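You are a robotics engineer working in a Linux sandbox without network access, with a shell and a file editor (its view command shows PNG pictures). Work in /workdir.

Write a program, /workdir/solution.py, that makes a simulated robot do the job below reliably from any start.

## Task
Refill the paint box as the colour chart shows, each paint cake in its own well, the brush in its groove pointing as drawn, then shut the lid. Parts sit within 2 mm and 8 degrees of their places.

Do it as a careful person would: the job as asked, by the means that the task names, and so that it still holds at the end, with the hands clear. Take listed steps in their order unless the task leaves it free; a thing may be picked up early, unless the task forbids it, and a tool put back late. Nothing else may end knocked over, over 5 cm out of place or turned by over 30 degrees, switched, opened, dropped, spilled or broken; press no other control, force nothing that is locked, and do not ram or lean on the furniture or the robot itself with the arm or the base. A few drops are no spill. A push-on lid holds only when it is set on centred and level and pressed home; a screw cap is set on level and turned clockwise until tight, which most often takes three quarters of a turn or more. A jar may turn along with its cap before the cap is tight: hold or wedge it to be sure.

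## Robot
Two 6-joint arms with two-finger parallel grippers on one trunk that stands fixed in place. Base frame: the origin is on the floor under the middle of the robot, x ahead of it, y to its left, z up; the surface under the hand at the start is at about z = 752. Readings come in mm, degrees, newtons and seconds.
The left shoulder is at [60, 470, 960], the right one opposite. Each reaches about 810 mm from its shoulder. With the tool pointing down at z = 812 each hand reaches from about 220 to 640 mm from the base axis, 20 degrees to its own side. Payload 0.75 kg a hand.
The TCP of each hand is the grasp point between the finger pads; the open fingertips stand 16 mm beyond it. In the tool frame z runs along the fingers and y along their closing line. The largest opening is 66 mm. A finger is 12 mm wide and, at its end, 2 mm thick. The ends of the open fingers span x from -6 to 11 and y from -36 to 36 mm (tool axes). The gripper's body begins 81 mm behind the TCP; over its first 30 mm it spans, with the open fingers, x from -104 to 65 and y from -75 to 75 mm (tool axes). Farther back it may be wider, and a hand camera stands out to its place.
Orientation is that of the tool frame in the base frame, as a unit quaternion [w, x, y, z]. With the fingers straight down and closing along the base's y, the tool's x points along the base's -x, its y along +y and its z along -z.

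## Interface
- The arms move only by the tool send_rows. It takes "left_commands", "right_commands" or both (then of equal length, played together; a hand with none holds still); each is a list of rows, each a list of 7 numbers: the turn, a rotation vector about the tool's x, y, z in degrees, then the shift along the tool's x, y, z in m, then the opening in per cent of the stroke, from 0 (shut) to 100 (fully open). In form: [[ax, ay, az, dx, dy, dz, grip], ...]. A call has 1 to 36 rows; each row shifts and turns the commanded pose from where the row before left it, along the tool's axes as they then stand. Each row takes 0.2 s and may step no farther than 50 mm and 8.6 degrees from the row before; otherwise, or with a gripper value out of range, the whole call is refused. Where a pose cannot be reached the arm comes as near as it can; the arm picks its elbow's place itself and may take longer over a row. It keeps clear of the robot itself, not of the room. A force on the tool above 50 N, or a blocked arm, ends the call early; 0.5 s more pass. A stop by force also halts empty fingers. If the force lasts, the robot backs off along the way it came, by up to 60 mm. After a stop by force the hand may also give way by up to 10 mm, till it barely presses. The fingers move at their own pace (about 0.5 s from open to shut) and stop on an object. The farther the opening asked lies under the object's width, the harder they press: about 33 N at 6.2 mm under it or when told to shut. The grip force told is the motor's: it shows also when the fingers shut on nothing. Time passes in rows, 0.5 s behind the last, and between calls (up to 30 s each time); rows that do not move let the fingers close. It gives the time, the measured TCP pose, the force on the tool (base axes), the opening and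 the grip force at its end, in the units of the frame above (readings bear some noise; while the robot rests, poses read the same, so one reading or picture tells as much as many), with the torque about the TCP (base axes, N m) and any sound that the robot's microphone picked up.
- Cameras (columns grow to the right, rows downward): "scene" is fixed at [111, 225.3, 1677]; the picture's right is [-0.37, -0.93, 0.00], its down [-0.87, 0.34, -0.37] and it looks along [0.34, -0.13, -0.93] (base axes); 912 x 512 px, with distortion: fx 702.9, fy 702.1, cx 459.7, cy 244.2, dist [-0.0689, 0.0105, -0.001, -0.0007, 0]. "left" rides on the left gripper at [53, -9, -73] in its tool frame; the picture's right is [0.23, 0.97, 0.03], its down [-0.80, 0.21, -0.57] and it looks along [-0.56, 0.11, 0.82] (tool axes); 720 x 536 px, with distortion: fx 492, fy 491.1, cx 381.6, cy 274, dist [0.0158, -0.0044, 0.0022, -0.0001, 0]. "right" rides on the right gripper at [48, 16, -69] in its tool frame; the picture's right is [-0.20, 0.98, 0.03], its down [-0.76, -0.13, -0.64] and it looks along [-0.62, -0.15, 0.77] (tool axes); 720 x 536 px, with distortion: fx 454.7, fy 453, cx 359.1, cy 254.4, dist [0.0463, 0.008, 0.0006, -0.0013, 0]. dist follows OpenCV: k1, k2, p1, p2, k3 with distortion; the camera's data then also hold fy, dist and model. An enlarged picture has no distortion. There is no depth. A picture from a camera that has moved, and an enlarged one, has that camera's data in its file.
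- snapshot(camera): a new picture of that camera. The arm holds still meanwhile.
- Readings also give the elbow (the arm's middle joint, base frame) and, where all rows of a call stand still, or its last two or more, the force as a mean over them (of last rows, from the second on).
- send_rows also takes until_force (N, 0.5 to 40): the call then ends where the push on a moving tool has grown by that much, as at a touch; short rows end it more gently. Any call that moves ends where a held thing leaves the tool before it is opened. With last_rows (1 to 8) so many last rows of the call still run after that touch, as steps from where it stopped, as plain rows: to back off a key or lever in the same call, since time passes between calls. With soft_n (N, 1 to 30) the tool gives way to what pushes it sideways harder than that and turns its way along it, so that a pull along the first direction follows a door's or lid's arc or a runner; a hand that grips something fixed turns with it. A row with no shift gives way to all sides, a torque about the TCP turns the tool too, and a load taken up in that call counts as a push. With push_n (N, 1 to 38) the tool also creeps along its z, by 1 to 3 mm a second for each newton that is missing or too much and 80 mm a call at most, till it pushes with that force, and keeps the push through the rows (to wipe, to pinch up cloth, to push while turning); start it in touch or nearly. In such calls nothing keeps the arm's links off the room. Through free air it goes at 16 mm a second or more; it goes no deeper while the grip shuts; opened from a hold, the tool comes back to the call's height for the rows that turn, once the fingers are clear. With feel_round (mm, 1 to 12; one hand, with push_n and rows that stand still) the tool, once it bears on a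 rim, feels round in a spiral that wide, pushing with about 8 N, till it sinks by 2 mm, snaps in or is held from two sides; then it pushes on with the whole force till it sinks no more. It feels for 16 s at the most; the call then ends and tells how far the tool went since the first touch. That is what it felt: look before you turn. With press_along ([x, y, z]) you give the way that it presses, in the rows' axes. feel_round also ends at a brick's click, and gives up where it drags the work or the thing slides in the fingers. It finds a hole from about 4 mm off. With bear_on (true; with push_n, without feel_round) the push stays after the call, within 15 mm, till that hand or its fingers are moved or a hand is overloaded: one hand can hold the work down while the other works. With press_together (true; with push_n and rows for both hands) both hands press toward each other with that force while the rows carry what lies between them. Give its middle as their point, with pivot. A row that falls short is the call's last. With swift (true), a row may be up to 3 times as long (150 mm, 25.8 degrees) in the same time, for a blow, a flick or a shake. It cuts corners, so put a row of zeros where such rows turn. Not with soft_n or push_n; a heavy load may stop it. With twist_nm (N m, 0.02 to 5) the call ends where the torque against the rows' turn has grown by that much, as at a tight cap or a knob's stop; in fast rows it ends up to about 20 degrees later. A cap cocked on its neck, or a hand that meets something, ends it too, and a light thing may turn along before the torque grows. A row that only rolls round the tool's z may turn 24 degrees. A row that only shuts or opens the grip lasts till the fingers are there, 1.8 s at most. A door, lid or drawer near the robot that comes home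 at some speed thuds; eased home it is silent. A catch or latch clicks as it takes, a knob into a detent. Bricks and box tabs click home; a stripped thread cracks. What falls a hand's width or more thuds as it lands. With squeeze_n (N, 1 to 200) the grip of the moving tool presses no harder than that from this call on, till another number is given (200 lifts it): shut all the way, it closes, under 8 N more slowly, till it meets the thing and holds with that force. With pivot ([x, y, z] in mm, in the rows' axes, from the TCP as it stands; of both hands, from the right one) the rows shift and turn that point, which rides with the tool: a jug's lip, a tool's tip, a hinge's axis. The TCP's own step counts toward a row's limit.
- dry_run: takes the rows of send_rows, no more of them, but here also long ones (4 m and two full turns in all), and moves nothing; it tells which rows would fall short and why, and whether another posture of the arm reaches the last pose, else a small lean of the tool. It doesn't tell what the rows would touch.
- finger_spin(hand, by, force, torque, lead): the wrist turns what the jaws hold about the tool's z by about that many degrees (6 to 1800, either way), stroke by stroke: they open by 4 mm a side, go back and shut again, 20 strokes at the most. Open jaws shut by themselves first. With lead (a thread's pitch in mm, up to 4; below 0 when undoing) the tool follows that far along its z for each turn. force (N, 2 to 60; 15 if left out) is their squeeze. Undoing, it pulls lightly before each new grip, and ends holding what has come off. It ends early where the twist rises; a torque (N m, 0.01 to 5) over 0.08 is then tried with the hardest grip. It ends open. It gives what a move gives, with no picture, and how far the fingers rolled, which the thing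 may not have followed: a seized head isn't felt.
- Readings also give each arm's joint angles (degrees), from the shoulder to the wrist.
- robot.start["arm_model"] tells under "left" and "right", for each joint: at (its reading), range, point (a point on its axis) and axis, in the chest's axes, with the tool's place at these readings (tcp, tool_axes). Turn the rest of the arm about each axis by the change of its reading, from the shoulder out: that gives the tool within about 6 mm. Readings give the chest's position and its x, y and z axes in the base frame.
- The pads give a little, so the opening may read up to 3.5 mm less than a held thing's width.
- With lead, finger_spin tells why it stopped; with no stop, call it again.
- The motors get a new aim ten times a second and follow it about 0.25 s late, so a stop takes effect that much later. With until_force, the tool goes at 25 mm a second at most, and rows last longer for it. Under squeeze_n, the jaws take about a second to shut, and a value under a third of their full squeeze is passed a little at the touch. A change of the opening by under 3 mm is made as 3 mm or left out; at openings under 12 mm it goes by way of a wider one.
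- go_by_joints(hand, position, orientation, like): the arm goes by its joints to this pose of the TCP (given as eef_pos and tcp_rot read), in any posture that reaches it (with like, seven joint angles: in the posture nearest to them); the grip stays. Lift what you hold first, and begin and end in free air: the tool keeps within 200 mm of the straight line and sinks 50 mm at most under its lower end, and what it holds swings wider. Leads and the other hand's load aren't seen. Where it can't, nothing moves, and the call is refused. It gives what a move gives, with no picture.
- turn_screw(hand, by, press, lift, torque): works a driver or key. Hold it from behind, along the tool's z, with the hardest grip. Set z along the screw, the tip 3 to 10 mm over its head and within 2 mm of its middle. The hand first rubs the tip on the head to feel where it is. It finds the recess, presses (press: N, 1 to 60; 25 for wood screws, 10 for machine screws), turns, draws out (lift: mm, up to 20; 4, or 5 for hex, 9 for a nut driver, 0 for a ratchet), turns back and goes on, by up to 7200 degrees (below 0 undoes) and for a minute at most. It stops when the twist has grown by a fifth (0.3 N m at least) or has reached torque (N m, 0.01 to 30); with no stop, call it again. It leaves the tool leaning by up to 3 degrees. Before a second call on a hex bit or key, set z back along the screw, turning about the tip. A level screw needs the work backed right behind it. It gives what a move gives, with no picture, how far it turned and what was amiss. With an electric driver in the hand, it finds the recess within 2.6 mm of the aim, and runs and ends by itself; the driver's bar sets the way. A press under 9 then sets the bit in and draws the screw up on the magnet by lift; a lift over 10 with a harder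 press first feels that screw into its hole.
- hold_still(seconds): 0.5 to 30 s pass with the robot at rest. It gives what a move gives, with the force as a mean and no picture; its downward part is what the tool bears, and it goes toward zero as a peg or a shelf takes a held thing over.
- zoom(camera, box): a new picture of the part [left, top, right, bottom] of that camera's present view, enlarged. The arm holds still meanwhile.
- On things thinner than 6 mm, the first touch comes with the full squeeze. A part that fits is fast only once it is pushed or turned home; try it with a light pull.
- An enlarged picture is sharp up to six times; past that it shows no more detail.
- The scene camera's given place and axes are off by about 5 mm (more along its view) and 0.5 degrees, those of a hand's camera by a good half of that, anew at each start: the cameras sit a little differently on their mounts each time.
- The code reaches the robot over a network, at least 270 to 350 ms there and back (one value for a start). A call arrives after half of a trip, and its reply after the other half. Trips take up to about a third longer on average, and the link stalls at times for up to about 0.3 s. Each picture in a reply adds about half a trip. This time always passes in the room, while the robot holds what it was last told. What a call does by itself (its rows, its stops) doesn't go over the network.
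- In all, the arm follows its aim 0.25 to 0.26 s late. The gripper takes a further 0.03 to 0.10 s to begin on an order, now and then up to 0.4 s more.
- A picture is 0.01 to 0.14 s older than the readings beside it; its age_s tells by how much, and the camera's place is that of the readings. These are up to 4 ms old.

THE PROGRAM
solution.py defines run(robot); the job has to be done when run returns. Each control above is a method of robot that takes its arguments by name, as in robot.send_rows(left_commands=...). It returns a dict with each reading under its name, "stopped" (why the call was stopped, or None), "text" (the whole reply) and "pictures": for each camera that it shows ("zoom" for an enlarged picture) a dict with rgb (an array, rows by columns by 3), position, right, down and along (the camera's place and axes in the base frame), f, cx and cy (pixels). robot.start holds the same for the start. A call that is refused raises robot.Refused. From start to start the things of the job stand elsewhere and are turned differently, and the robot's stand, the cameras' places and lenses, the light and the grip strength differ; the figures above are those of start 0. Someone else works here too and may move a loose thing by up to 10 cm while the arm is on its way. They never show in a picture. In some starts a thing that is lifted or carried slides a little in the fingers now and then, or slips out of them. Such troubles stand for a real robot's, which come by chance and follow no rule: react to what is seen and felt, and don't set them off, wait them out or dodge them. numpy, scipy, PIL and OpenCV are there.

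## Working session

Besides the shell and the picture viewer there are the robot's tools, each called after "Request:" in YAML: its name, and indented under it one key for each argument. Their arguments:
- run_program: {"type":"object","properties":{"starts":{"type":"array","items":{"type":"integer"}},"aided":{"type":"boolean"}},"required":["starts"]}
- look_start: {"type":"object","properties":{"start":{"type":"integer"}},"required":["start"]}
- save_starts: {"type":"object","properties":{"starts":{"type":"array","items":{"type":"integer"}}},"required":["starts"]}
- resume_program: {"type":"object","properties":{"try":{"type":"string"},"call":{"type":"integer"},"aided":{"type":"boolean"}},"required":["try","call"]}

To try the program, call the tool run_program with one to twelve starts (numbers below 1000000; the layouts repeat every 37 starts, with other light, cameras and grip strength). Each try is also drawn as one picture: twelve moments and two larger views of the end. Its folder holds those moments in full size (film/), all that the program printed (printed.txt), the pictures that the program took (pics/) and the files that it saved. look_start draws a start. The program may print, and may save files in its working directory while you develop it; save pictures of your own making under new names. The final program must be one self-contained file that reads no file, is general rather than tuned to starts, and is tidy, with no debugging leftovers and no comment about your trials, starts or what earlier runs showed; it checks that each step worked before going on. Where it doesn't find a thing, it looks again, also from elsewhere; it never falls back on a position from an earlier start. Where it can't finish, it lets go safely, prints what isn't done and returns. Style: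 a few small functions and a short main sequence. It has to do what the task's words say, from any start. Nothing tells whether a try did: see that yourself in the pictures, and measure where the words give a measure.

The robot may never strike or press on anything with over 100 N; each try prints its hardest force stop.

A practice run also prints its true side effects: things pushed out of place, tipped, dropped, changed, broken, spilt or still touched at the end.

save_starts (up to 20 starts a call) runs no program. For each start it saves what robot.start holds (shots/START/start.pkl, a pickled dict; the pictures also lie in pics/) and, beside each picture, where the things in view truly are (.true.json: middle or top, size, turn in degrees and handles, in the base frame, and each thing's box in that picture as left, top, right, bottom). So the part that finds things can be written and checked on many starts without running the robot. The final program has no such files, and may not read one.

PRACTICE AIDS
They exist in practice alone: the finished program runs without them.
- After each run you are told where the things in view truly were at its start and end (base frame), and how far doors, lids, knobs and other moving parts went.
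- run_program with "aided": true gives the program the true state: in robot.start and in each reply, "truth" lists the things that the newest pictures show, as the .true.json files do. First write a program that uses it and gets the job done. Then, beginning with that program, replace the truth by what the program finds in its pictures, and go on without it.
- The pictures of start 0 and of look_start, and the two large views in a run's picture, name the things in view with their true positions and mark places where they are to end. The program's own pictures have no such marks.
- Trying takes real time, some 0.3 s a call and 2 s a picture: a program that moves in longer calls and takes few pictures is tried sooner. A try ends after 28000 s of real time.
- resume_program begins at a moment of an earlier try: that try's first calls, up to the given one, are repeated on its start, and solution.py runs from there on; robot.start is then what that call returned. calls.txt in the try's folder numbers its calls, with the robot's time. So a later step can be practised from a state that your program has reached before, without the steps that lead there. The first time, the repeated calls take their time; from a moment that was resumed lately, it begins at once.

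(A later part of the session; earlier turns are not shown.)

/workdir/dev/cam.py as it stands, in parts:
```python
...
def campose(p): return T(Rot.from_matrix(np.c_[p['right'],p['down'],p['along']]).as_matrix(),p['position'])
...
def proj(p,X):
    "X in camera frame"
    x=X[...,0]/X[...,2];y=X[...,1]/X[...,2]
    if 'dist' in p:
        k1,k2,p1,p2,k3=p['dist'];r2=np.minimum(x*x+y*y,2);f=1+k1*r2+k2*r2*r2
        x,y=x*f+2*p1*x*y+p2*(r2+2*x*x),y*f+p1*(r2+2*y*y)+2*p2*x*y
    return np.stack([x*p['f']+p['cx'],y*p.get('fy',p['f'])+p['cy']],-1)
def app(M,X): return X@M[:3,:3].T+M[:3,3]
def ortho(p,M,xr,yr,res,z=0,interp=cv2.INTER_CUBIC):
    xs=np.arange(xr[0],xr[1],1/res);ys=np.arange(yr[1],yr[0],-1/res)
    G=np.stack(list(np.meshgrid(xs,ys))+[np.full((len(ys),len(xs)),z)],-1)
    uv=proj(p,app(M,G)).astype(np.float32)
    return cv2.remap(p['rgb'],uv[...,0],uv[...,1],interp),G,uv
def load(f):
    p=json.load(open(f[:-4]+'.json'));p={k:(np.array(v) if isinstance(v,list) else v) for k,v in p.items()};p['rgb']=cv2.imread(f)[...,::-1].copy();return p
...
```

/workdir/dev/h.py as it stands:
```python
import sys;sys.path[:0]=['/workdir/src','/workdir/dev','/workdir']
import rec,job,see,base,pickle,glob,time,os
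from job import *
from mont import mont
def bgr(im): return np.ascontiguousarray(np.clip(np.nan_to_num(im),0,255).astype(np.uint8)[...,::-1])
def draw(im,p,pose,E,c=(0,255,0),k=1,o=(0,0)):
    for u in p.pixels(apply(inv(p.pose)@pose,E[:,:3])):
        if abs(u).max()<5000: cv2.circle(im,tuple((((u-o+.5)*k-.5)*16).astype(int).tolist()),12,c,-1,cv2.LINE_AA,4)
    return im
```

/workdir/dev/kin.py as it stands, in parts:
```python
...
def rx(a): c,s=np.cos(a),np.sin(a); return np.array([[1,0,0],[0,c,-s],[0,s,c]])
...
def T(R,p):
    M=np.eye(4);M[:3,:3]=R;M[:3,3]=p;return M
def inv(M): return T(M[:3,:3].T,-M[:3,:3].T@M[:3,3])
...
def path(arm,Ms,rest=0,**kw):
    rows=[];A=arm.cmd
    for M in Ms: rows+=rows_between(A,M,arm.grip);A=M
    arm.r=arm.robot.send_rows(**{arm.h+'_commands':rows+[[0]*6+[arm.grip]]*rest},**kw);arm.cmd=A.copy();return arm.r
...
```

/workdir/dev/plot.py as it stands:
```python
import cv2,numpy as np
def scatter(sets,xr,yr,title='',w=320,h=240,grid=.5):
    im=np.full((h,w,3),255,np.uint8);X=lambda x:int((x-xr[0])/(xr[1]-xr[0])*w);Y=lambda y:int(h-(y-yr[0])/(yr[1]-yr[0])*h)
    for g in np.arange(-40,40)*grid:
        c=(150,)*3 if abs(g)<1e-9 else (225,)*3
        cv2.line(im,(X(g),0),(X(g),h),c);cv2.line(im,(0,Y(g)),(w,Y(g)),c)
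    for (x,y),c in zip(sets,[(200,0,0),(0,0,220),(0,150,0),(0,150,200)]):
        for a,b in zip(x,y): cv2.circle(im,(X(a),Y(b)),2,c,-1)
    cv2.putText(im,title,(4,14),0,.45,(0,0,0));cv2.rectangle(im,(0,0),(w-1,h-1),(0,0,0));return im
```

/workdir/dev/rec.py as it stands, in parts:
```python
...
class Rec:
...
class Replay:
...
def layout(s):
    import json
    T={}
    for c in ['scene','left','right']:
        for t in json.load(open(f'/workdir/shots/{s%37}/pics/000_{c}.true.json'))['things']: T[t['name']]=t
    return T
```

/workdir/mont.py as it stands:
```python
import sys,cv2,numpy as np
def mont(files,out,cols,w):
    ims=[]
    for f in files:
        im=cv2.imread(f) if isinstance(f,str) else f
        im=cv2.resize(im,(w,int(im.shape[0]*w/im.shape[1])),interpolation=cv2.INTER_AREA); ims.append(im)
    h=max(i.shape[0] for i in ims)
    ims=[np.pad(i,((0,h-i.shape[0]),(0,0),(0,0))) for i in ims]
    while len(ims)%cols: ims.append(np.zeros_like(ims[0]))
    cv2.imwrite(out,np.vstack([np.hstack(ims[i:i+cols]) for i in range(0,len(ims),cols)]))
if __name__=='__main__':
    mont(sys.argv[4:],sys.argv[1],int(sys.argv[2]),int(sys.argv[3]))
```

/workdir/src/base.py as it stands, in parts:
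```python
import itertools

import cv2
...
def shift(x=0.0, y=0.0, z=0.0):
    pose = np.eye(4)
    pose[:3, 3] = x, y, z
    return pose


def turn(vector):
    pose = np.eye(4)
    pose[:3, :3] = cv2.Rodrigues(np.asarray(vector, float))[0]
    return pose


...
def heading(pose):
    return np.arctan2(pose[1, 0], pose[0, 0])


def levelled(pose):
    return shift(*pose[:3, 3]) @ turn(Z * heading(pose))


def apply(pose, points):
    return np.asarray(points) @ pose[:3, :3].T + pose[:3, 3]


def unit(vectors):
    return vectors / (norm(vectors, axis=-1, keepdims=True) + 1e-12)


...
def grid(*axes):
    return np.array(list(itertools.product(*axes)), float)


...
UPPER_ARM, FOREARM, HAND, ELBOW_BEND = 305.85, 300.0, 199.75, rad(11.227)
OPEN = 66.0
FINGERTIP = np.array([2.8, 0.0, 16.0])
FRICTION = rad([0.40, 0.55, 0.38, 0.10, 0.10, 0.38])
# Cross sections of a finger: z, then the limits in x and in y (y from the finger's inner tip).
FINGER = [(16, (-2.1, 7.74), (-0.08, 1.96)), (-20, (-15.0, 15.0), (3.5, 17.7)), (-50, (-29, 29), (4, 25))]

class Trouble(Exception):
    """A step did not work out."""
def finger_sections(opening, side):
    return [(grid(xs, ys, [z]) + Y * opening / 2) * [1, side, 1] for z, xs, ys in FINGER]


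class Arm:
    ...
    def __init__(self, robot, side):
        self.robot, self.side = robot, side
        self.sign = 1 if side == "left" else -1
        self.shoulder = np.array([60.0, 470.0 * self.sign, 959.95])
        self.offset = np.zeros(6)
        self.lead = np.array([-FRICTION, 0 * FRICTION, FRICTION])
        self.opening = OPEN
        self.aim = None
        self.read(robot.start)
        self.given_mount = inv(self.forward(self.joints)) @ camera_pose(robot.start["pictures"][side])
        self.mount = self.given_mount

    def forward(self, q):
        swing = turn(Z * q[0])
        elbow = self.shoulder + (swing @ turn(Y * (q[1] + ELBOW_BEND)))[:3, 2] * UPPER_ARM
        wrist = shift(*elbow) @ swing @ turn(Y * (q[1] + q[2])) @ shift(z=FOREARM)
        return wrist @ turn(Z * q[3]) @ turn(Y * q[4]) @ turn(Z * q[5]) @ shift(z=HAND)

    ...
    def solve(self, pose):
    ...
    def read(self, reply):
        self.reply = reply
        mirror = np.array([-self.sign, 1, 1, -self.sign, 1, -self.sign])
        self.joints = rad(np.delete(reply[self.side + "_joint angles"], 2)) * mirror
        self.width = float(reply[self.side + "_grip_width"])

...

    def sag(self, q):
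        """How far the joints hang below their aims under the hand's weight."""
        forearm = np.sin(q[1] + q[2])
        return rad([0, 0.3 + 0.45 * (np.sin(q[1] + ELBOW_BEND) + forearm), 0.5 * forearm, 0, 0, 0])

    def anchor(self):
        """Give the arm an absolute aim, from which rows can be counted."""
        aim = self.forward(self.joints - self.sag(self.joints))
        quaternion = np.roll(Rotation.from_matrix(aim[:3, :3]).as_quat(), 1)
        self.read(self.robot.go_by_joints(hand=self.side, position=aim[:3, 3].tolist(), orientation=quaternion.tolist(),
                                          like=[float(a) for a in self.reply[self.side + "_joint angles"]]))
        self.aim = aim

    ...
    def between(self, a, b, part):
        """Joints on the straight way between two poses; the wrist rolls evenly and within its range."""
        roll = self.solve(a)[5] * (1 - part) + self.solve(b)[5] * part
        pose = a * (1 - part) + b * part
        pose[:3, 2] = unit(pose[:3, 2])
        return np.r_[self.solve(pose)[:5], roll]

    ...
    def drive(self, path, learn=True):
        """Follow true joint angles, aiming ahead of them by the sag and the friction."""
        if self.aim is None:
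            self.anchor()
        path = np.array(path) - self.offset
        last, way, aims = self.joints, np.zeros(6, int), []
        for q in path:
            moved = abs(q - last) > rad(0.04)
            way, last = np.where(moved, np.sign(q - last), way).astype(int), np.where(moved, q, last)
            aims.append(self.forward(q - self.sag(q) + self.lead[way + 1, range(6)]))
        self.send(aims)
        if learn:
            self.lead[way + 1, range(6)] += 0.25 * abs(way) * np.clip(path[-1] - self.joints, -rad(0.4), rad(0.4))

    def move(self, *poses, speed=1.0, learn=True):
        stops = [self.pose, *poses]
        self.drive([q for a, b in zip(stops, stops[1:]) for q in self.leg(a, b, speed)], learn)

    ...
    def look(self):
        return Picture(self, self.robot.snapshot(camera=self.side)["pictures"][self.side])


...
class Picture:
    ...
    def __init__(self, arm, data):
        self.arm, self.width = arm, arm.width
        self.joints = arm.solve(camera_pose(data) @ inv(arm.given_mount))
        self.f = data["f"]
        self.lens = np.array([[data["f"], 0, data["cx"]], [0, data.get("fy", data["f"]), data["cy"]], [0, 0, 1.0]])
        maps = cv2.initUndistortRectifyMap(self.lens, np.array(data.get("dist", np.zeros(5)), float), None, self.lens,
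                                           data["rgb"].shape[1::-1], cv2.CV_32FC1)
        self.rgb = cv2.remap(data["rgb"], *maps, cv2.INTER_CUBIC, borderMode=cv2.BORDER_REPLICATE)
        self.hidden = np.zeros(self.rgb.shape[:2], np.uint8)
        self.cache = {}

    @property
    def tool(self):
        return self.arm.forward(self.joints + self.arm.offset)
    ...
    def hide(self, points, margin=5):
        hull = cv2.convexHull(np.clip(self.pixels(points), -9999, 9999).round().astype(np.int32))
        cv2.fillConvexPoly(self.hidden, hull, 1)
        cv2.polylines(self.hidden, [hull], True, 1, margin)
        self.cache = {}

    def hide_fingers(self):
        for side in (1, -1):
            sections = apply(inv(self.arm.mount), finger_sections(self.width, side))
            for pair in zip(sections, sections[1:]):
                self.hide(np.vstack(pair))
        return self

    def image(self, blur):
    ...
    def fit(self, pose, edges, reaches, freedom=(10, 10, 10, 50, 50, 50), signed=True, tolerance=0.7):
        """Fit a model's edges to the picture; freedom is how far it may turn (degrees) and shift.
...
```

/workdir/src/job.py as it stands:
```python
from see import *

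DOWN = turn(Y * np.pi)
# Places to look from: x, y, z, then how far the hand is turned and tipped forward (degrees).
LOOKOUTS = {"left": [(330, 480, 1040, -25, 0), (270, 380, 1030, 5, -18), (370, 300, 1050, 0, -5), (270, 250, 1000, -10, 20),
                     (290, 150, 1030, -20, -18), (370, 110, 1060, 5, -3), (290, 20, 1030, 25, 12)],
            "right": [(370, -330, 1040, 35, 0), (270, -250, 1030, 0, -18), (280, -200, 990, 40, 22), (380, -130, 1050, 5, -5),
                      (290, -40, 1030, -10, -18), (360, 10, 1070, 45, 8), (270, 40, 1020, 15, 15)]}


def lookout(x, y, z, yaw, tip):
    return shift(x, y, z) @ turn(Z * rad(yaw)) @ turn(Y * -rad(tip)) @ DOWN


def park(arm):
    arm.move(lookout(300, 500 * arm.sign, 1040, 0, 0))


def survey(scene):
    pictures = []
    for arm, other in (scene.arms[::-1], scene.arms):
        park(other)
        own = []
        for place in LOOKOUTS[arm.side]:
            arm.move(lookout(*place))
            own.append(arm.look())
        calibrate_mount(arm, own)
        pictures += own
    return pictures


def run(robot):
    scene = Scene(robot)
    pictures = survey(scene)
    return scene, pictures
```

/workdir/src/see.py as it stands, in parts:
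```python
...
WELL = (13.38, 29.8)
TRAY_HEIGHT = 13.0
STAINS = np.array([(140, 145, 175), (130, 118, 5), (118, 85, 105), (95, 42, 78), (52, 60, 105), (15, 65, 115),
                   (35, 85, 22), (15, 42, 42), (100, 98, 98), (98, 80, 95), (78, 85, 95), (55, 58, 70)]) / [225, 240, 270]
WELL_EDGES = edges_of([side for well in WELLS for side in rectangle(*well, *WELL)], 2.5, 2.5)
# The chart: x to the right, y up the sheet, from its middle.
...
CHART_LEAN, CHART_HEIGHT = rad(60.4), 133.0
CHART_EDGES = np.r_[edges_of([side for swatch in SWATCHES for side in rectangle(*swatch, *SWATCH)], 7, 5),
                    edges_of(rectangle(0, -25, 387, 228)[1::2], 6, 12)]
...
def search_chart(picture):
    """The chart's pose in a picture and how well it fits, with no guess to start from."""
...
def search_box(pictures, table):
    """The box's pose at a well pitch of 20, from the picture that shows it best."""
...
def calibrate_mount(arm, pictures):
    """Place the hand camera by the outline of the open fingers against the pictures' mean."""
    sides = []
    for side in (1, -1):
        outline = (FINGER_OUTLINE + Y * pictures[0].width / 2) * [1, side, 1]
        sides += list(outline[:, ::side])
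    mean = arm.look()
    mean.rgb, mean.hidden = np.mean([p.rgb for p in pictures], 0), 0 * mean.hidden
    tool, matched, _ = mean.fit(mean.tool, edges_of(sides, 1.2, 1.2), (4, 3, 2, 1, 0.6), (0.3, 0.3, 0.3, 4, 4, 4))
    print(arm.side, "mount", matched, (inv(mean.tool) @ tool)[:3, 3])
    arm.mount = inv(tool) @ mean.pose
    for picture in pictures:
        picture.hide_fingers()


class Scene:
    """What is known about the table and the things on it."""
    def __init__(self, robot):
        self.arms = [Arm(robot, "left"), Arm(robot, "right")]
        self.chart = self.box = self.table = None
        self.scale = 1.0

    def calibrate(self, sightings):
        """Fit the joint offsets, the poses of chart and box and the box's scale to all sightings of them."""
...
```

View /workdir/v/a.png

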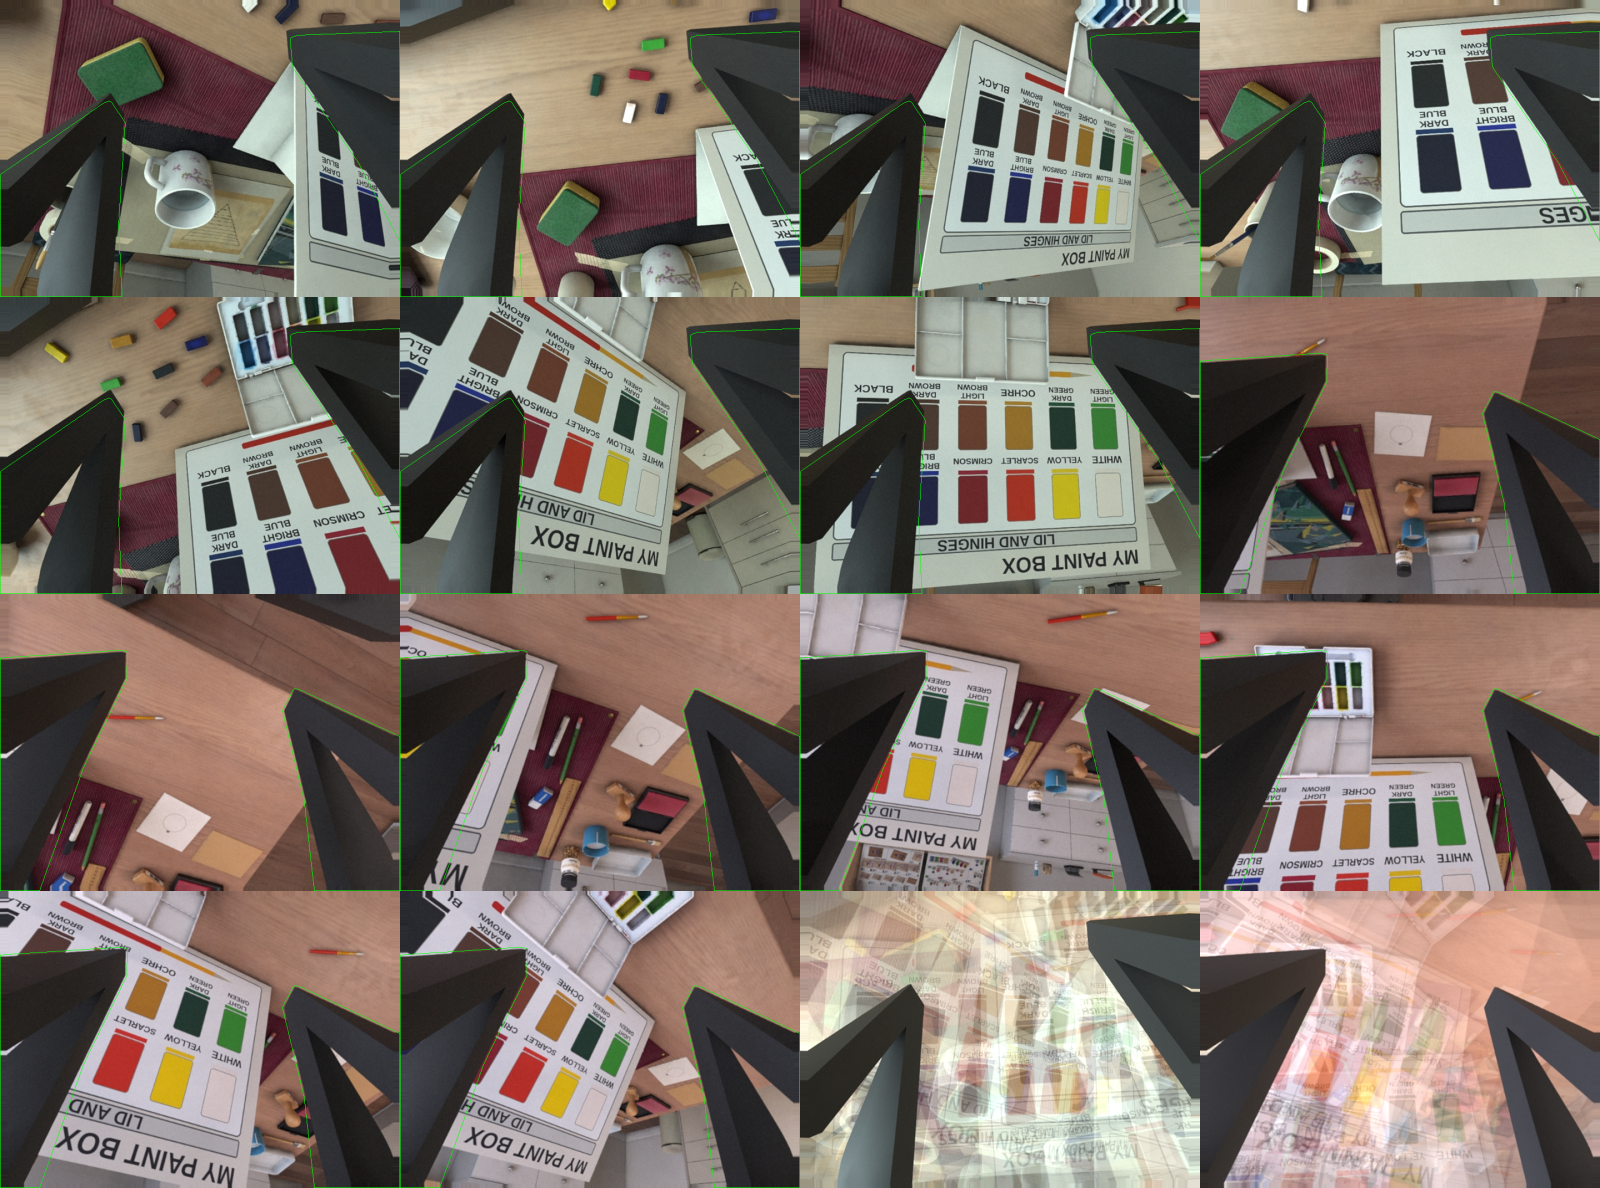

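```bash
cd /workdir && cat > t14.py <<'E'
import sys;sys.path.insert(0,'dev')
from h import *
from plot import scatter
A=[]
for d in sorted(glob.glob('runs/013*')):
    L=pickle.load(open(d+'/moves.pkl','rb'));sc=Scene(rec.Replay(d))
    for arm in sc.arms:
        M=[l for l in L if l[0]==arm.side]
        q0=np.array([l[1] for l in M]);g=np.array([l[2][-1] for l in M]);aim=np.array([l[3] for l in M]);q=np.array([l[4] for l in M])
        e=np.array([arm.forward(a)[:3,3]-arm.forward(b)[:3,3] for a,b in zip(q,g)]);small=abs(g-q0).max(1)<.1
        print(d[-7:],arm.side,'big',e[~small].mean(0),e[~small].std(0),'small',e[small].mean(0),e[small].std(0))
        A.append((q0,g,aim,q,small))
q0,g,aim,q,small=[np.concatenate(x) for x in zip(*A)]
f=np.sin(q[:,1]+q[:,2]);u=np.sin(q[:,1]+ELBOW_BEND);ims=[]
for j,x in enumerate([u+f,u+f,u+f,u+f,u+f,u+f]):
    y=np.degrees(q-aim)[:,j];d=np.degrees(q-q0)[:,j]
    ims.append(scatter([(x[m],y[m]) for m in(small&(d>.15),small&(d<-.15),~small&(d>.5),~small&(d<-.5))],(0,2.2),(-1,2.5) if j in(1,2) else (-1,1),f'j{j}',400,360))
mont(ims,'v/a.png',3,400)
U=[]
for s in range(37):
    t=rec.layout(s)
    if 'colour chart' not in t: continue
    c=t['colour chart'];F=inv(shift(*c['centre'])@turn(Z*rad(c['yaw'])))
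    U.append([apply(F,[v['centre'] for n,v in t.items() if k in n]) for k in('cake','brush','watercolour')])
for k in range(3):
    a=np.vstack([u[k] for u in U]);print(a.min(0),a.max(0))
E
python t14.py
```

```text
_start1 left big [-0.14  0.06  0.62] [0.93 0.72 1.54] small [-0.24 -0.00 -0.68] [0.71 0.71 1.50]
_start1 right big [-0.61  0.00 -0.61] [0.55 0.56 2.65] small [-0.03  0.05 -0.52] [0.62 0.79 1.31]
start10 left big [-0.27  0.10 -0.02] [0.62 0.58 1.27] small [ 0.02  0.11 -0.61] [0.73 0.63 1.15]
start10 right big [-0.44 -0.25 -0.14] [0.73 0.72 2.98] small [-0.12  0.13 -0.27] [0.73 0.54 1.40]
start34 left big [-0.20 -0.11  0.30] [0.83 0.66 1.65] small [ 0.02 -0.08 -0.52] [0.57 0.85 1.37]
start34 right big [-0.37 -0.75  0.22] [0.80 1.03 1.35] small [-0.09  0.01 -0.35] [0.82 0.67 1.13]
_start7 left big [-0.13  0.29  0.08] [0.82 0.73 1.12] small [-0.06 -0.01 -0.62] [0.63 0.48 1.47]
_start7 right big [-0.17  0.05 -0.40] [0.70 0.59 2.65] small [-0.05 -0.07 -0.28] [0.55 0.51 1.41]
[  79.88 -279.05 -132.00] [ 363.16  -72.68 -131.00]
[-297.15 -271.47 -133.00] [-113.74 -140.97 -132.00]
[ -92.49 -220.98 -127.00] [  25.11 -169.38 -125.00]
```

View /workdir/v/a.png

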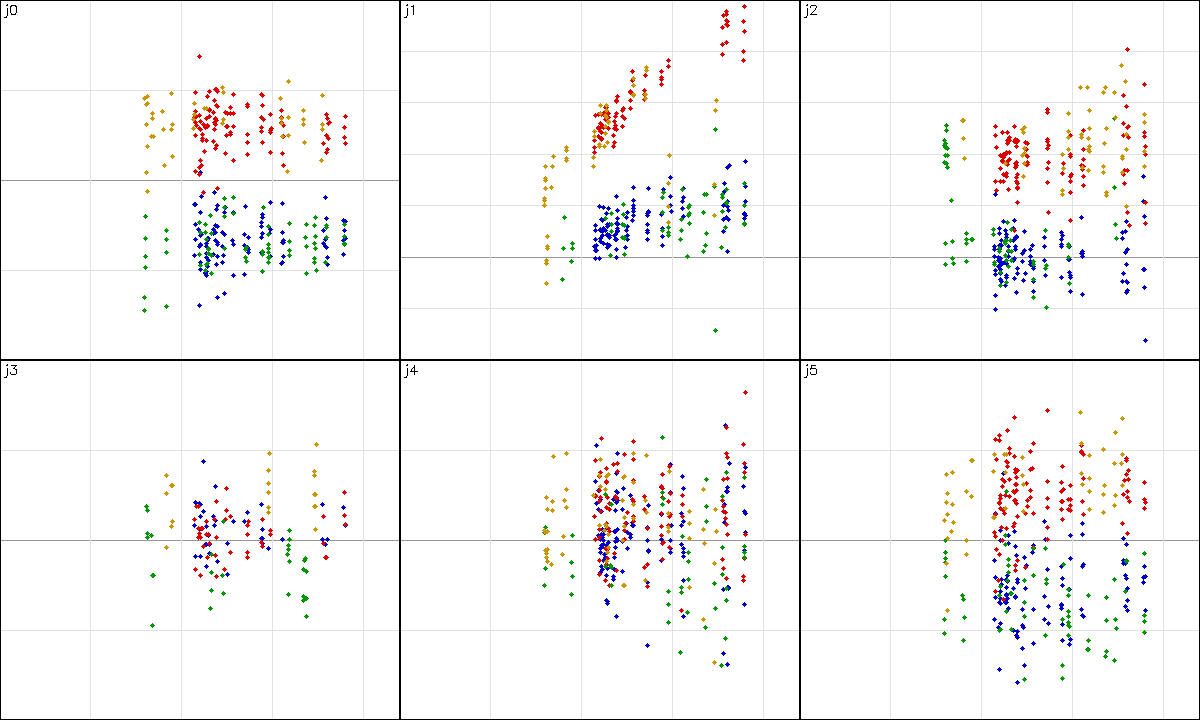

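```bash
cd /workdir && python - <<'E'
import re
s=open('src/base.py').read()
s=s.replace('''FRICTION = rad([0.40, 0.55, 0.38, 0.10, 0.10, 0.38])
''','')
s=s.replace("self.lead = np.array([-FRICTION, 0 * FRICTION, FRICTION])","self.trim = np.zeros((3, 6))")
a=s.index("    def sag(self, q):");b=s.index("    def anchor")
s=s[:a]+'''    def lead(self, q, way):
        """How far the aim must lead joints that move this way (-1, 0 or 1 each), against sag and friction."""
        elbow_load = np.sin(q[1] + q[2])
        load = np.array([1, np.sin(q[1] + ELBOW_BEND) + elbow_load, elbow_load, 1, 1, 1])
        return (FRICTION * way - SAG) * load + self.trim[way + 1, range(6)]

'''+s[b:]
s=s.replace("self.forward(self.joints - self.sag(self.joints))","self.forward(self.joints + self.lead(self.joints, np.zeros(6, int)))")
s=s.replace("self.forward(q - self.sag(q) + self.lead[way + 1, range(6)])","self.forward(q + self.lead(q, way))")
s=s.replace("self.lead[way + 1, range(6)] += 0.25 * abs(way) * np.clip(path[-1] - self.joints, -rad(0.4), rad(0.4))","self.trim[way + 1, range(6)] += 0.12 * abs(way) * np.clip(path[-1] - self.joints, -rad(0.3), rad(0.3))")
s=s.replace("OPEN = 66.0\n","SAG, FRICTION = rad([0, 0.70, 0.55, 0, 0.08, 0]), rad([0.33, 0.47, 0.50, 0.04, 0.05, 0.30])\nOPEN = 66.0\n")
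s=s.replace("(-50, (-29, 29), (4, 25))","(-50, (-25.5, 25), (6, 29))")
open('src/base.py','w').write(s)
s=open('src/see.py').read()
s=s.replace("(4, 3, 2, 1, 0.6), (0.3","(8, 6, 4, 2, 1, 0.6), (0.3")
open('src/see.py','w').write(s)
E
cat > t15.py <<'E'
import sys;sys.path.insert(0,'dev')
from h import *
for s in (7,34,10,1):
    sc,P=job.run(rec.Replay(f'runs/013_start{s}'))
    t=time.time()
    for p in P:
        M,a,b=search_chart(p)
        print(s,p.arm.side[0],M[:3,3].round(),'%.0f %.2f %.2f'%(np.degrees(heading(M)),a,b),end=' | ')
    print(time.time()-t)
E
python t15.py | sed 's/\.00//g'
```

```text
right mount 0.9594594594594594 [ 5.99 -0.38  1.45]
left mount 0.9864864864864865 [1.19 0.96 2.07]
7 r [502  40 891] -94 0.17 0.09 | 7 r [591  13 814] -102 0.09 0.23 | 7 r [503  38 913] -99 0.94 0.04 | 7 r [507  40 902] -100 0.35 0 | 7 r [491 -25 895] -100 0.39 0.16 | 7 r [509  50 894] -95 0.19 0.58 | 7 r [496  43 896] -99 0.66 0.07 | 7 l [763 445 844] -89 0.11 0.73 | 7 l [568 296 858] -110 0.08 0.21 | 7 l [562 346 918] -83 0.06 0.57 | 7 l [521 164 884] -97 0.29 0.39 | 7 l [503  38 887] -98 0.46 0.03 | 7 l [505  37 887] -95 0.18 0.37 | 7 l [506  40 890] -97 0.54 0.07 | 2.6591176986694336
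right mount 1.0 [-2.26  2.37 -1.88]
left mount 0.9797297297297297 [ 2.14 -0.46 -2.87]
34 r [667 -64 829] -90 0.12 0.76 | 34 r [481 -64 827] -85 0.08 0.28 | 34 r [617 -47 884] -66 0.24 0.55 | 34 r [633 -57 865] -92 0.09 0.56 | 34 r [666 -32 813] -108 0.08 0.29 | 34 r [512 342 891] -78 0.45 0.07 | 34 r [555 157 881] -77 0.14 0.53 | 34 l [529 357 878] -78 0.71 0.14 | 34 l [505 297 799] -76 0.15 0.48 | 34 l [525 359 891] -77 0.62 0.01 | 34 l [529 357 898] -78 0.52 0.09 | 34 l [479 103 841] -87 0.10 0.52 | 34 l [547 109 899] -85 0.17 0.42 | 34 l [514 360 910] -76 0.48 0.11 | 2.5050642490386963
right mount 0.918918918918919 [-1.06 -1.20 -1.54]
left mount 1.0 [-0.57 -1.38  5.31]
10 r [679  31 880] -103 0.64 0.03 | 10 r [513 -54 796] -92 0.06 0.32 | 10 r [683  34 881] -102 0.94 0.06 | 10 r [682  31 883] -103 0.50 0.02 | 10 r [598 -14 802] -112 0.08 0.47 | 10 r [683  30 884] -103 0.61 0.05 | 10 r [685  31 886] -103 0.73 0.07 | 10 l [766 206 853] -112 0.17 0.34 | 10 l [448 360 810] -108 0.07 0.55 | 10 l [787 424 827] -103 0.16 0.55 | 10 l [723 155 896] -107 0.36 0.44 | 10 l [423 149 796] -106 0.10 0.48 | 10 l [691  44 891] -102 0.44 0.02 | 10 l [689  41 901] -102 0.43 0.05 | 2.5319178104400635
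right mount 1.0 [ 0.12 -2.08  2.08]
left mount 0.9864864864864865 [ 1.23 -1.74 -1.69]
1 r [751  51 897] -76 0.11 0.53 | 1 r [ 660 -108  863] -109 0.07 0.21 | 1 r [575 202 894] -76 0.42 0.20 | 1 r [661 -35 882] -107 0.12 0.51 | 1 r [665 -41 833] -103 0.09 0.32 | 1 r [549 273 891] -74 0.68 0.01 | 1 r [578 147 875] -78 0.31 0.39 | 1 l [550 262 872] -75 0.34 0.35 | 1 l [492 308 806] -69 0.08 0.55 | 1 l [565 258 881] -77 0.61 0.07 | 1 l [569 250 889] -77 0.71 0.08 | 1 l [539 187 797] -88 0.09 0.54 | 1 l [585 197 886] -76 0.58 0.16 | 1 l [572 253 893] -76 0.88 0.06 | 2.5601062774658203
```

View /workdir/runs/013_start7/film.png

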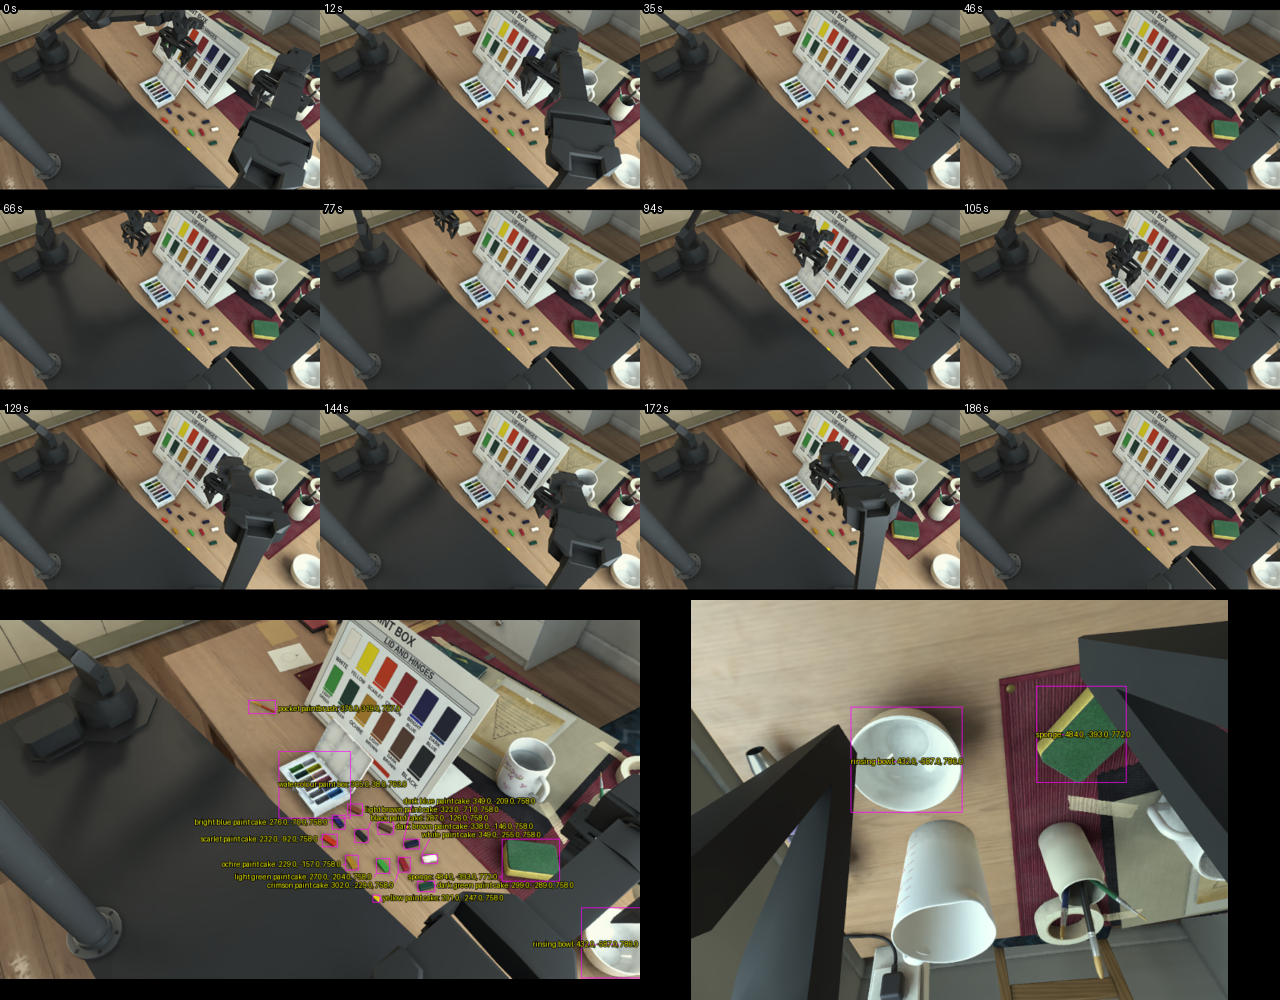

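```bash
cd /workdir && cat > t15.py <<'E'
import sys;sys.path.insert(0,'dev')
from cam import *
import pickle
from mont import mont
A=[];B=[]
for s in (0,1,4,6,9,20,22,23,24,28):
    p=pickle.load(open(f'shots/{s}/start.pkl','rb'))['pictures']['scene']
    im=ortho(p,inv(campose(p)),(50,260),(-200,200),2,833)[0].astype(float).mean(2)
    x=50+np.argmax(np.diff(np.median(im,0)))/2;c=p['position'];k=(x-c[0])/(833-c[2]);A.append([1,-k]);B.append(x)
print(B,np.linalg.lstsq(np.array(A),B)[0])
OBS=pickle.load(open('obs.pkl','rb'));ims=[]
for s in (16,10,19):
    D,t=pickle.load(open(f'runs/010_start{s}/data.pkl','rb'))
    for o in OBS[s][0]:
        if o['kind']!='box':continue
        p=D[o['k']]['p'];L=T(rx(np.radians(58)),[0,39.5,4])
        Cn=np.array([(x,y,z) for z in(0,-6) for x,y in((-71,0),(71,0),(71,90.4),(-71,90.4))]);uv=proj(p,app(o['M']@L,Cn))
        c=proj(p,app(o['M']@L,np.array([0,85.,0])))
        if not(230<c[0]<490 and 60<c[1]<480):continue
        im=cv2.resize(p['rgb'][...,::-1],None,fx=2,fy=2,interpolation=cv2.INTER_CUBIC)
        for i,u in enumerate(uv): cv2.circle(im,tuple((u*2).astype(int).tolist()),3,(0,255,0) if i<4 else (0,0,255),-1)
        ims.append(cv2.getRectSubPix(im,(640,520),tuple((uv.mean(0)*2).tolist())))
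print(len(ims));mont(ims[::max(1,len(ims)//6)][:6],'v/a.png',3,530)
E
python t15.py
```

```text
[np.float64(183.0), np.float64(258.0), np.float64(224.5), np.float64(214.0), np.float64(220.5), np.float64(93.5), np.float64(163.0), np.float64(228.5), np.float64(259.0), np.float64(171.5)] [152.10807586 111.76364732]
12
```

View /workdir/v/a.png

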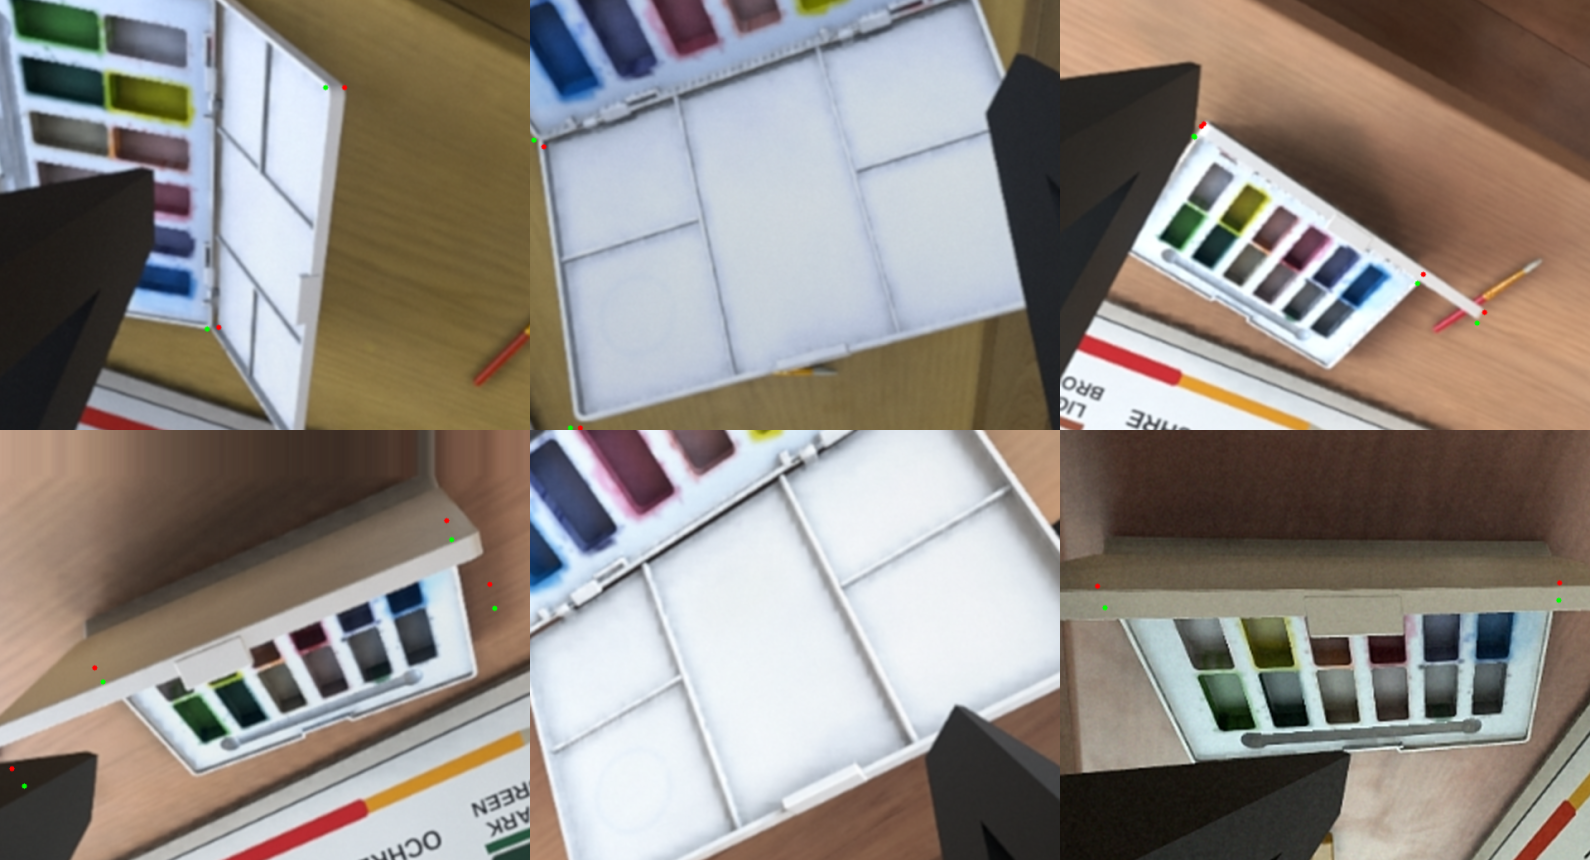

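```bash
cd /workdir && cat > src/plan.py <<'E'
from see import *

# ---------------------------------------------------------------- planning

DOWN = turn(Y * np.pi)
BODY = np.r_[grid((-20, 0, 20), range(-75, 76, 10), (-74, -90)), grid((40, 52, 65), range(-32, 33, 16), (-68, -80, -94)),
             grid(range(-115, -20, 12), (-25, 0, 25), (-84, -107, -130)),
             [(36 * np.cos(a), 36 * np.sin(a), z) for a, z in grid(rad(range(0, 360, 45)), range(-240, -100, 30))]]


def hand_points(opening):
    fingers = [a + (b - a) * part for side in (1, -1) for a, b in itertools.pairwise(finger_sections(opening, side))
               for part in (0, 0.12, 0.25, 0.5, 0.75, 1)]
    return np.vstack(fingers + [BODY])


def block(pose, low, high):
    low, high = np.array(low, float), np.array(high, float)
    return inv(pose @ shift(*(low + high) / 2)), (high - low) / 2


def clearance(blocks, points):
    least = 1000.0
    for to_block, half in blocks:
        beyond = abs(apply(to_block, points)) - half
        least = min(least, (norm(np.maximum(beyond, 0), axis=1) + np.minimum(beyond.max(1), 0)).min())
    return least


def lid_frame(scene, angle):
    """y runs from the hinge to the lid's free edge, z out of its inner face."""
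    return scene.box @ shift(*HINGE * scene.scale) @ turn(X * (np.pi - angle))


def tall_things(scene, lid=True):
    """The robot's own platform, the chart with all that stands behind its foot, and the lid."""
    blocks = [block(np.eye(4), (-400, -700, 0), (166, 700, 848))]
    if scene.chart is not None:
        blocks += [block(scene.chart, (-214, -160, -300), (214, 154, 3)),
                   block(levelled(scene.chart), (-900, -10, -200), (900, 500, -25))]
    if scene.box is not None and lid:
        blocks += [block(lid_frame(scene, scene.lid), *np.array(limits) * scene.scale) for limits in LID]
    return blocks


def strain(arm, pose):
    """How far a pose stretches the arm (mm from shoulder to wrist); infinite if a joint cannot take it."""
    q = np.degrees(arm.solve(pose) - arm.offset)
    possible = (q > [-150, -95, 19, -100, 12, -166]).all() and (q < [150, 66, 168, 100, 120, 166]).all()
    stretch = norm(arm.reach(pose))
    return stretch if possible and stretch < 603 else np.inf


def travel(scene, arm, goal, speed=1.0):
    """Go to a pose over the top of whatever is in the way, with the other arm out of it."""
    for other in scene.arms:
        if other is not arm and scene.busy is other:
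            park(scene, other)
    scene.busy = arm
    start, blocks, points = arm.pose, tall_things(scene), np.r_[hand_points(arm.opening), arm.load]
    if scene.table is not None:
        blocks.append(block(np.eye(4), (0, -2000, 0), (2000, 2000, scene.table + 20)))
    wanted = min(22, *[clearance(blocks, apply(pose, points)) - 1 for pose in (shift(z=10) @ start, shift(z=10) @ goal)])
    for height in np.arange(min(start[2, 3], goal[2, 3]), 1150, 12):
        over = [raised(arm, pose, max(0, height - pose[2, 3])) for pose in (start, goal)]
        way = (arm.forward(arm.between(*over, part)) for part in np.linspace(0, 1, 25))
        if all(clearance(blocks, apply(pose, points)) >= wanted for pose in way):
            break
    arm.move(*over, goal, speed=speed)


def raised(arm, pose, height):
    """The pose so much higher, drawn towards the shoulder if the arm would be too short for it."""
    pose = shift(z=height) @ pose
    reach = arm.reach(pose)
    excess = max(0, norm(reach) - max(595, norm(reach - Z * height)))
    return shift(*-1.1 * excess * unit(reach[:2])) @ pose


def park(scene, arm):
    travel(scene, arm, shift(300, 470 * arm.sign, 1020) @ DOWN)
    scene.busy = None


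def viewpoint(scene, arm, target, distance, earlier, yaws=range(0, 360, 30), slant=33):
    """A pose that shows the target clear of the fingers and is unlike the earlier ones; None if there is none."""
    sight = unit([16, 0, 16] - arm.mount[:3, 3])
    focus = shift(*-(arm.mount[:3, 3] + sight * distance))
    blocks, points, options = tall_things(scene), np.r_[hand_points(OPEN), arm.load], []
    for yaw, tip, lean in rad(grid(yaws, (-35, -20, -5, 10), (-25, 0, 25))):
        pose = shift(*target) @ turn(Z * yaw) @ turn(X * lean) @ turn(-Y * tip) @ DOWN @ focus
        if strain(arm, pose) < 590 and (pose[:3, :3] @ sight)[2] < -np.cos(rad(slant)):
            novelty = min([norm(pose[:3, :3] - other[:3, :3]) for other in earlier], default=0)
            options.append((min(novelty, 1) - 0.1 * norm(arm.solve(pose) - arm.joints), pose))
    for _, pose in sorted(options, key=lambda option: -option[0]):
        line = np.linspace((pose @ arm.mount)[:3, 3], target, 60)
        if clearance(blocks, apply(pose, points)) > 30 and clearance(blocks, line) > 12:
            return pose
    return None
E
python - <<'E'
s=open('/workdir/src/see.py').read()
s=s.replace("TRAY_HEIGHT = 13.0\n","TRAY_HEIGHT = 13.0\nHINGE = np.array([0, 39.5, 4.0])\nLID = [((-71, 0, -6), (71, 90.4, 0.5)), ((-13, 87, 0), (13, 91.5, 4))]\n")
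s=s.replace("        self.scale = 1.0\n","        self.scale, self.lid = 1.0, rad(122)\n        self.busy = None\n")
s=s.replace('''    print(arm.side, "mount", matched, (inv(mean.tool) @ tool)[:3, 3])
''','')
s=s.replace('''    mean = arm.look()
    mean.rgb, mean.hidden = np.mean([p.rgb for p in pictures], 0), 0 * mean.hidden
''','''    mean = copy.copy(pictures[0])
    mean.rgb, mean.hidden, mean.cache = np.mean([p.rgb for p in pictures], 0), 0 * mean.hidden, {}
''')
s=s.replace('''    arm.mount = inv(tool) @ mean.pose
    for picture in pictures:
        picture.hide_fingers()
''','''    if matched > 0.7:
        arm.mount = inv(tool) @ mean.pose
    for picture in pictures:
        picture.hide_fingers()
    return matched
''')
open('/workdir/src/see.py','w').write(s)
s=open('/workdir/src/base.py').read()
s=s.replace("import itertools\n","import copy\nimport itertools\n")
s=s.replace("        self.aim = None\n        self.read","        self.aim = None\n        self.load = np.zeros((0, 3))\n        self.read")
s=s.replace('''        self.hidden = np.zeros(self.rgb.shape[:2], np.uint8)
        self.cache = {}

    @property
    def tool''','''        self.hide_fingers()

    @property
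    def tool''')
s=s.replace('''    def hide_fingers(self):
''','''    def hide_fingers(self):
        self.hidden = np.zeros(self.rgb.shape[:2], np.uint8)
''').replace("                self.hide(np.vstack(pair))\n        return self\n","                self.hide(np.vstack(pair))\n")
open('/workdir/src/base.py','w').write(s)
E
cat > src/job.py <<'E'
from plan import *

# ---------------------------------------------------------------- looking round

# Safe places to look for the chart from: x, y, z, then how far the hand is turned and tipped forward (degrees).
LOOKOUTS = {"left": [(260, 400, 1020, -25, 15), (280, 200, 1040, -25, 12), (260, 90, 1030, 15, 14),
                     (250, 520, 1000, -45, 22), (250, 280, 1080, 5, 5), (260, 0, 1020, -10, 18)],
            "right": [(290, -220, 1000, 35, 22), (290, 30, 1030, 40, 16), (250, -60, 1050, 15, 12),
                      (330, 0, 1040, 65, 22), (250, -350, 1000, 45, 25), (250, 50, 1020, 0, 18)]}


def find_chart(scene, arm):
    """Look for the chart until this arm has seen it well."""
    pictures, fits = [], []
    for x, y, z, yaw, tip in LOOKOUTS[arm.side]:
        travel(scene, arm, shift(x, y, z) @ turn(Z * rad(yaw)) @ turn(-Y * rad(tip)) @ DOWN)
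        pictures.append(arm.look())
        fits.append(search_chart(pictures[-1]))
        chart, matched, missed = max(fits, key=lambda fit: fit[1] - 2 * fit[2])
        if len(fits) >= 3 and matched - 2 * missed > 0.45:
            break
    if matched - missed < 0.25:
        raise Trouble("the colour chart was not found")
    if scene.chart is None:
        scene.chart = chart
    calibrate_mount(arm, pictures)
    return pictures


def chart_sightings(scene, pictures, search):
    sightings = []
    for picture in pictures:
        fits = [picture.fit(scene.chart, CHART_EDGES, (14, 8, 4, 2))] + ([search_chart(picture)] if search else [])
        pose, matched, missed = max(fits, key=lambda fit: fit[1] - fit[2])
        if matched > 0.25 and missed < 0.3 * matched:
            sightings.append(("chart", picture, inv(picture.pose) @ pose, matched))
    return sightings


def scan(scene, arm, spots):
    """Pictures of spots on the table, given along the chart's foot and away from the robot."""
    pictures = []
    for spot in spots:
        target = apply(levelled(scene.chart), (*spot, -CHART_HEIGHT))
        way = scene.chart[:3, 3] + 150 * X - target
        yaws = np.degrees(np.arctan2(way[1], way[0])) + np.array([-30, 0, 30])
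        pose = viewpoint(scene, arm, target, 370, [p.tool for p in scene.pictures + pictures if p.arm is arm], yaws)
        if pose is not None:
            travel(scene, arm, pose)
            pictures.append(arm.look())
    return pictures


def survey(scene):
    """Find chart and box, and calibrate both arms on them."""
    left, right = scene.arms
    scene.busy = right
    scene.pictures = find_chart(scene, left) + find_chart(scene, right)
    scene.calibrate(chart_sightings(scene, scene.pictures, True))
    scene.pictures += scan(scene, right, [(140, -120), (140, -250), (320, -120), (320, -250)])
    scene.pictures += scan(scene, left, [(-260, -130), (-260, -250), (-60, -130), (140, -120), (140, -250), (-60, -240)])
    for arm in scene.arms:
        calibrate_mount(arm, [p for p in scene.pictures if p.arm is arm])
    scene.calibrate(chart_sightings(scene, scene.pictures, True))
    scene.table = scene.chart[2, 3] - CHART_HEIGHT
    picture, pose, matched, missed = search_box(scene.pictures, scene.table)
    sightings = chart_sightings(scene, scene.pictures, False) + [("box", picture, inv(picture.pose) @ pose, matched)]
    scene.box = pose
    scene.calibrate(sightings)
    earlier = []
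    for distance in (260, 230, 200, 170):
        pose = viewpoint(scene, left, scene.box[:3, 3], distance, earlier)
        if pose is not None:
            travel(scene, left, pose)
            earlier.append(pose)
            scene.pictures.append(left.look())
    sightings = chart_sightings(scene, scene.pictures, False)
    for picture in scene.pictures:
        pose, matched, missed = picture.fit(scene.box, WELL_EDGES * scene.scale, (6, 4, 2, 1))
        if matched > 0.4 and missed < matched:
            view = inv(picture.pose) @ pose
            view[:3, 3] /= scene.scale
            sightings.append(("box", picture, view, matched))
    scene.residual = scene.calibrate(sightings)
    scene.sightings = sightings
    scene.table = scene.box[2, 3] - TRAY_HEIGHT * scene.scale


def run(robot):
    scene = Scene(robot)
    survey(scene)
    return scene
E
cat > solution.py <<'E'
import sys;sys.path[:0]=['/workdir/src','/workdir/dev']
import rec,job,base,pickle,os,time
from job import *
def run(robot):
    S=int(os.getcwd().split('start')[-1]);t=rec.layout(S);t0=time.process_time()
    sc=job.run(rec.Rec(robot));b=t['watercolour paint box']
    print('res %.2f'%sc.residual,[(sum(k==kk and p.arm is a for k,p,_,_ in sc.sightings)) for a in sc.arms for kk in('chart','box')],'box',apply(sc.box,[0,-5.5,-4.3])-b['centre'],sc.scale*142-b['size'][0],sc.chart[2,3]-sc.table,'cpu',time.process_time()-t0)
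    cakes=[v for n,v in t.items() if 'cake' in n or 'brush' in n];log=[]
    for arm in sc.arms:
        for c in cakes:
            if norm((c['centre']-arm.shoulder)[:2])>690: continue
            M=viewpoint(sc,arm,c['centre'],150,[])
            if M is not None: travel(sc,arm,M);arm.look()
E
```

```text
(no output)
```

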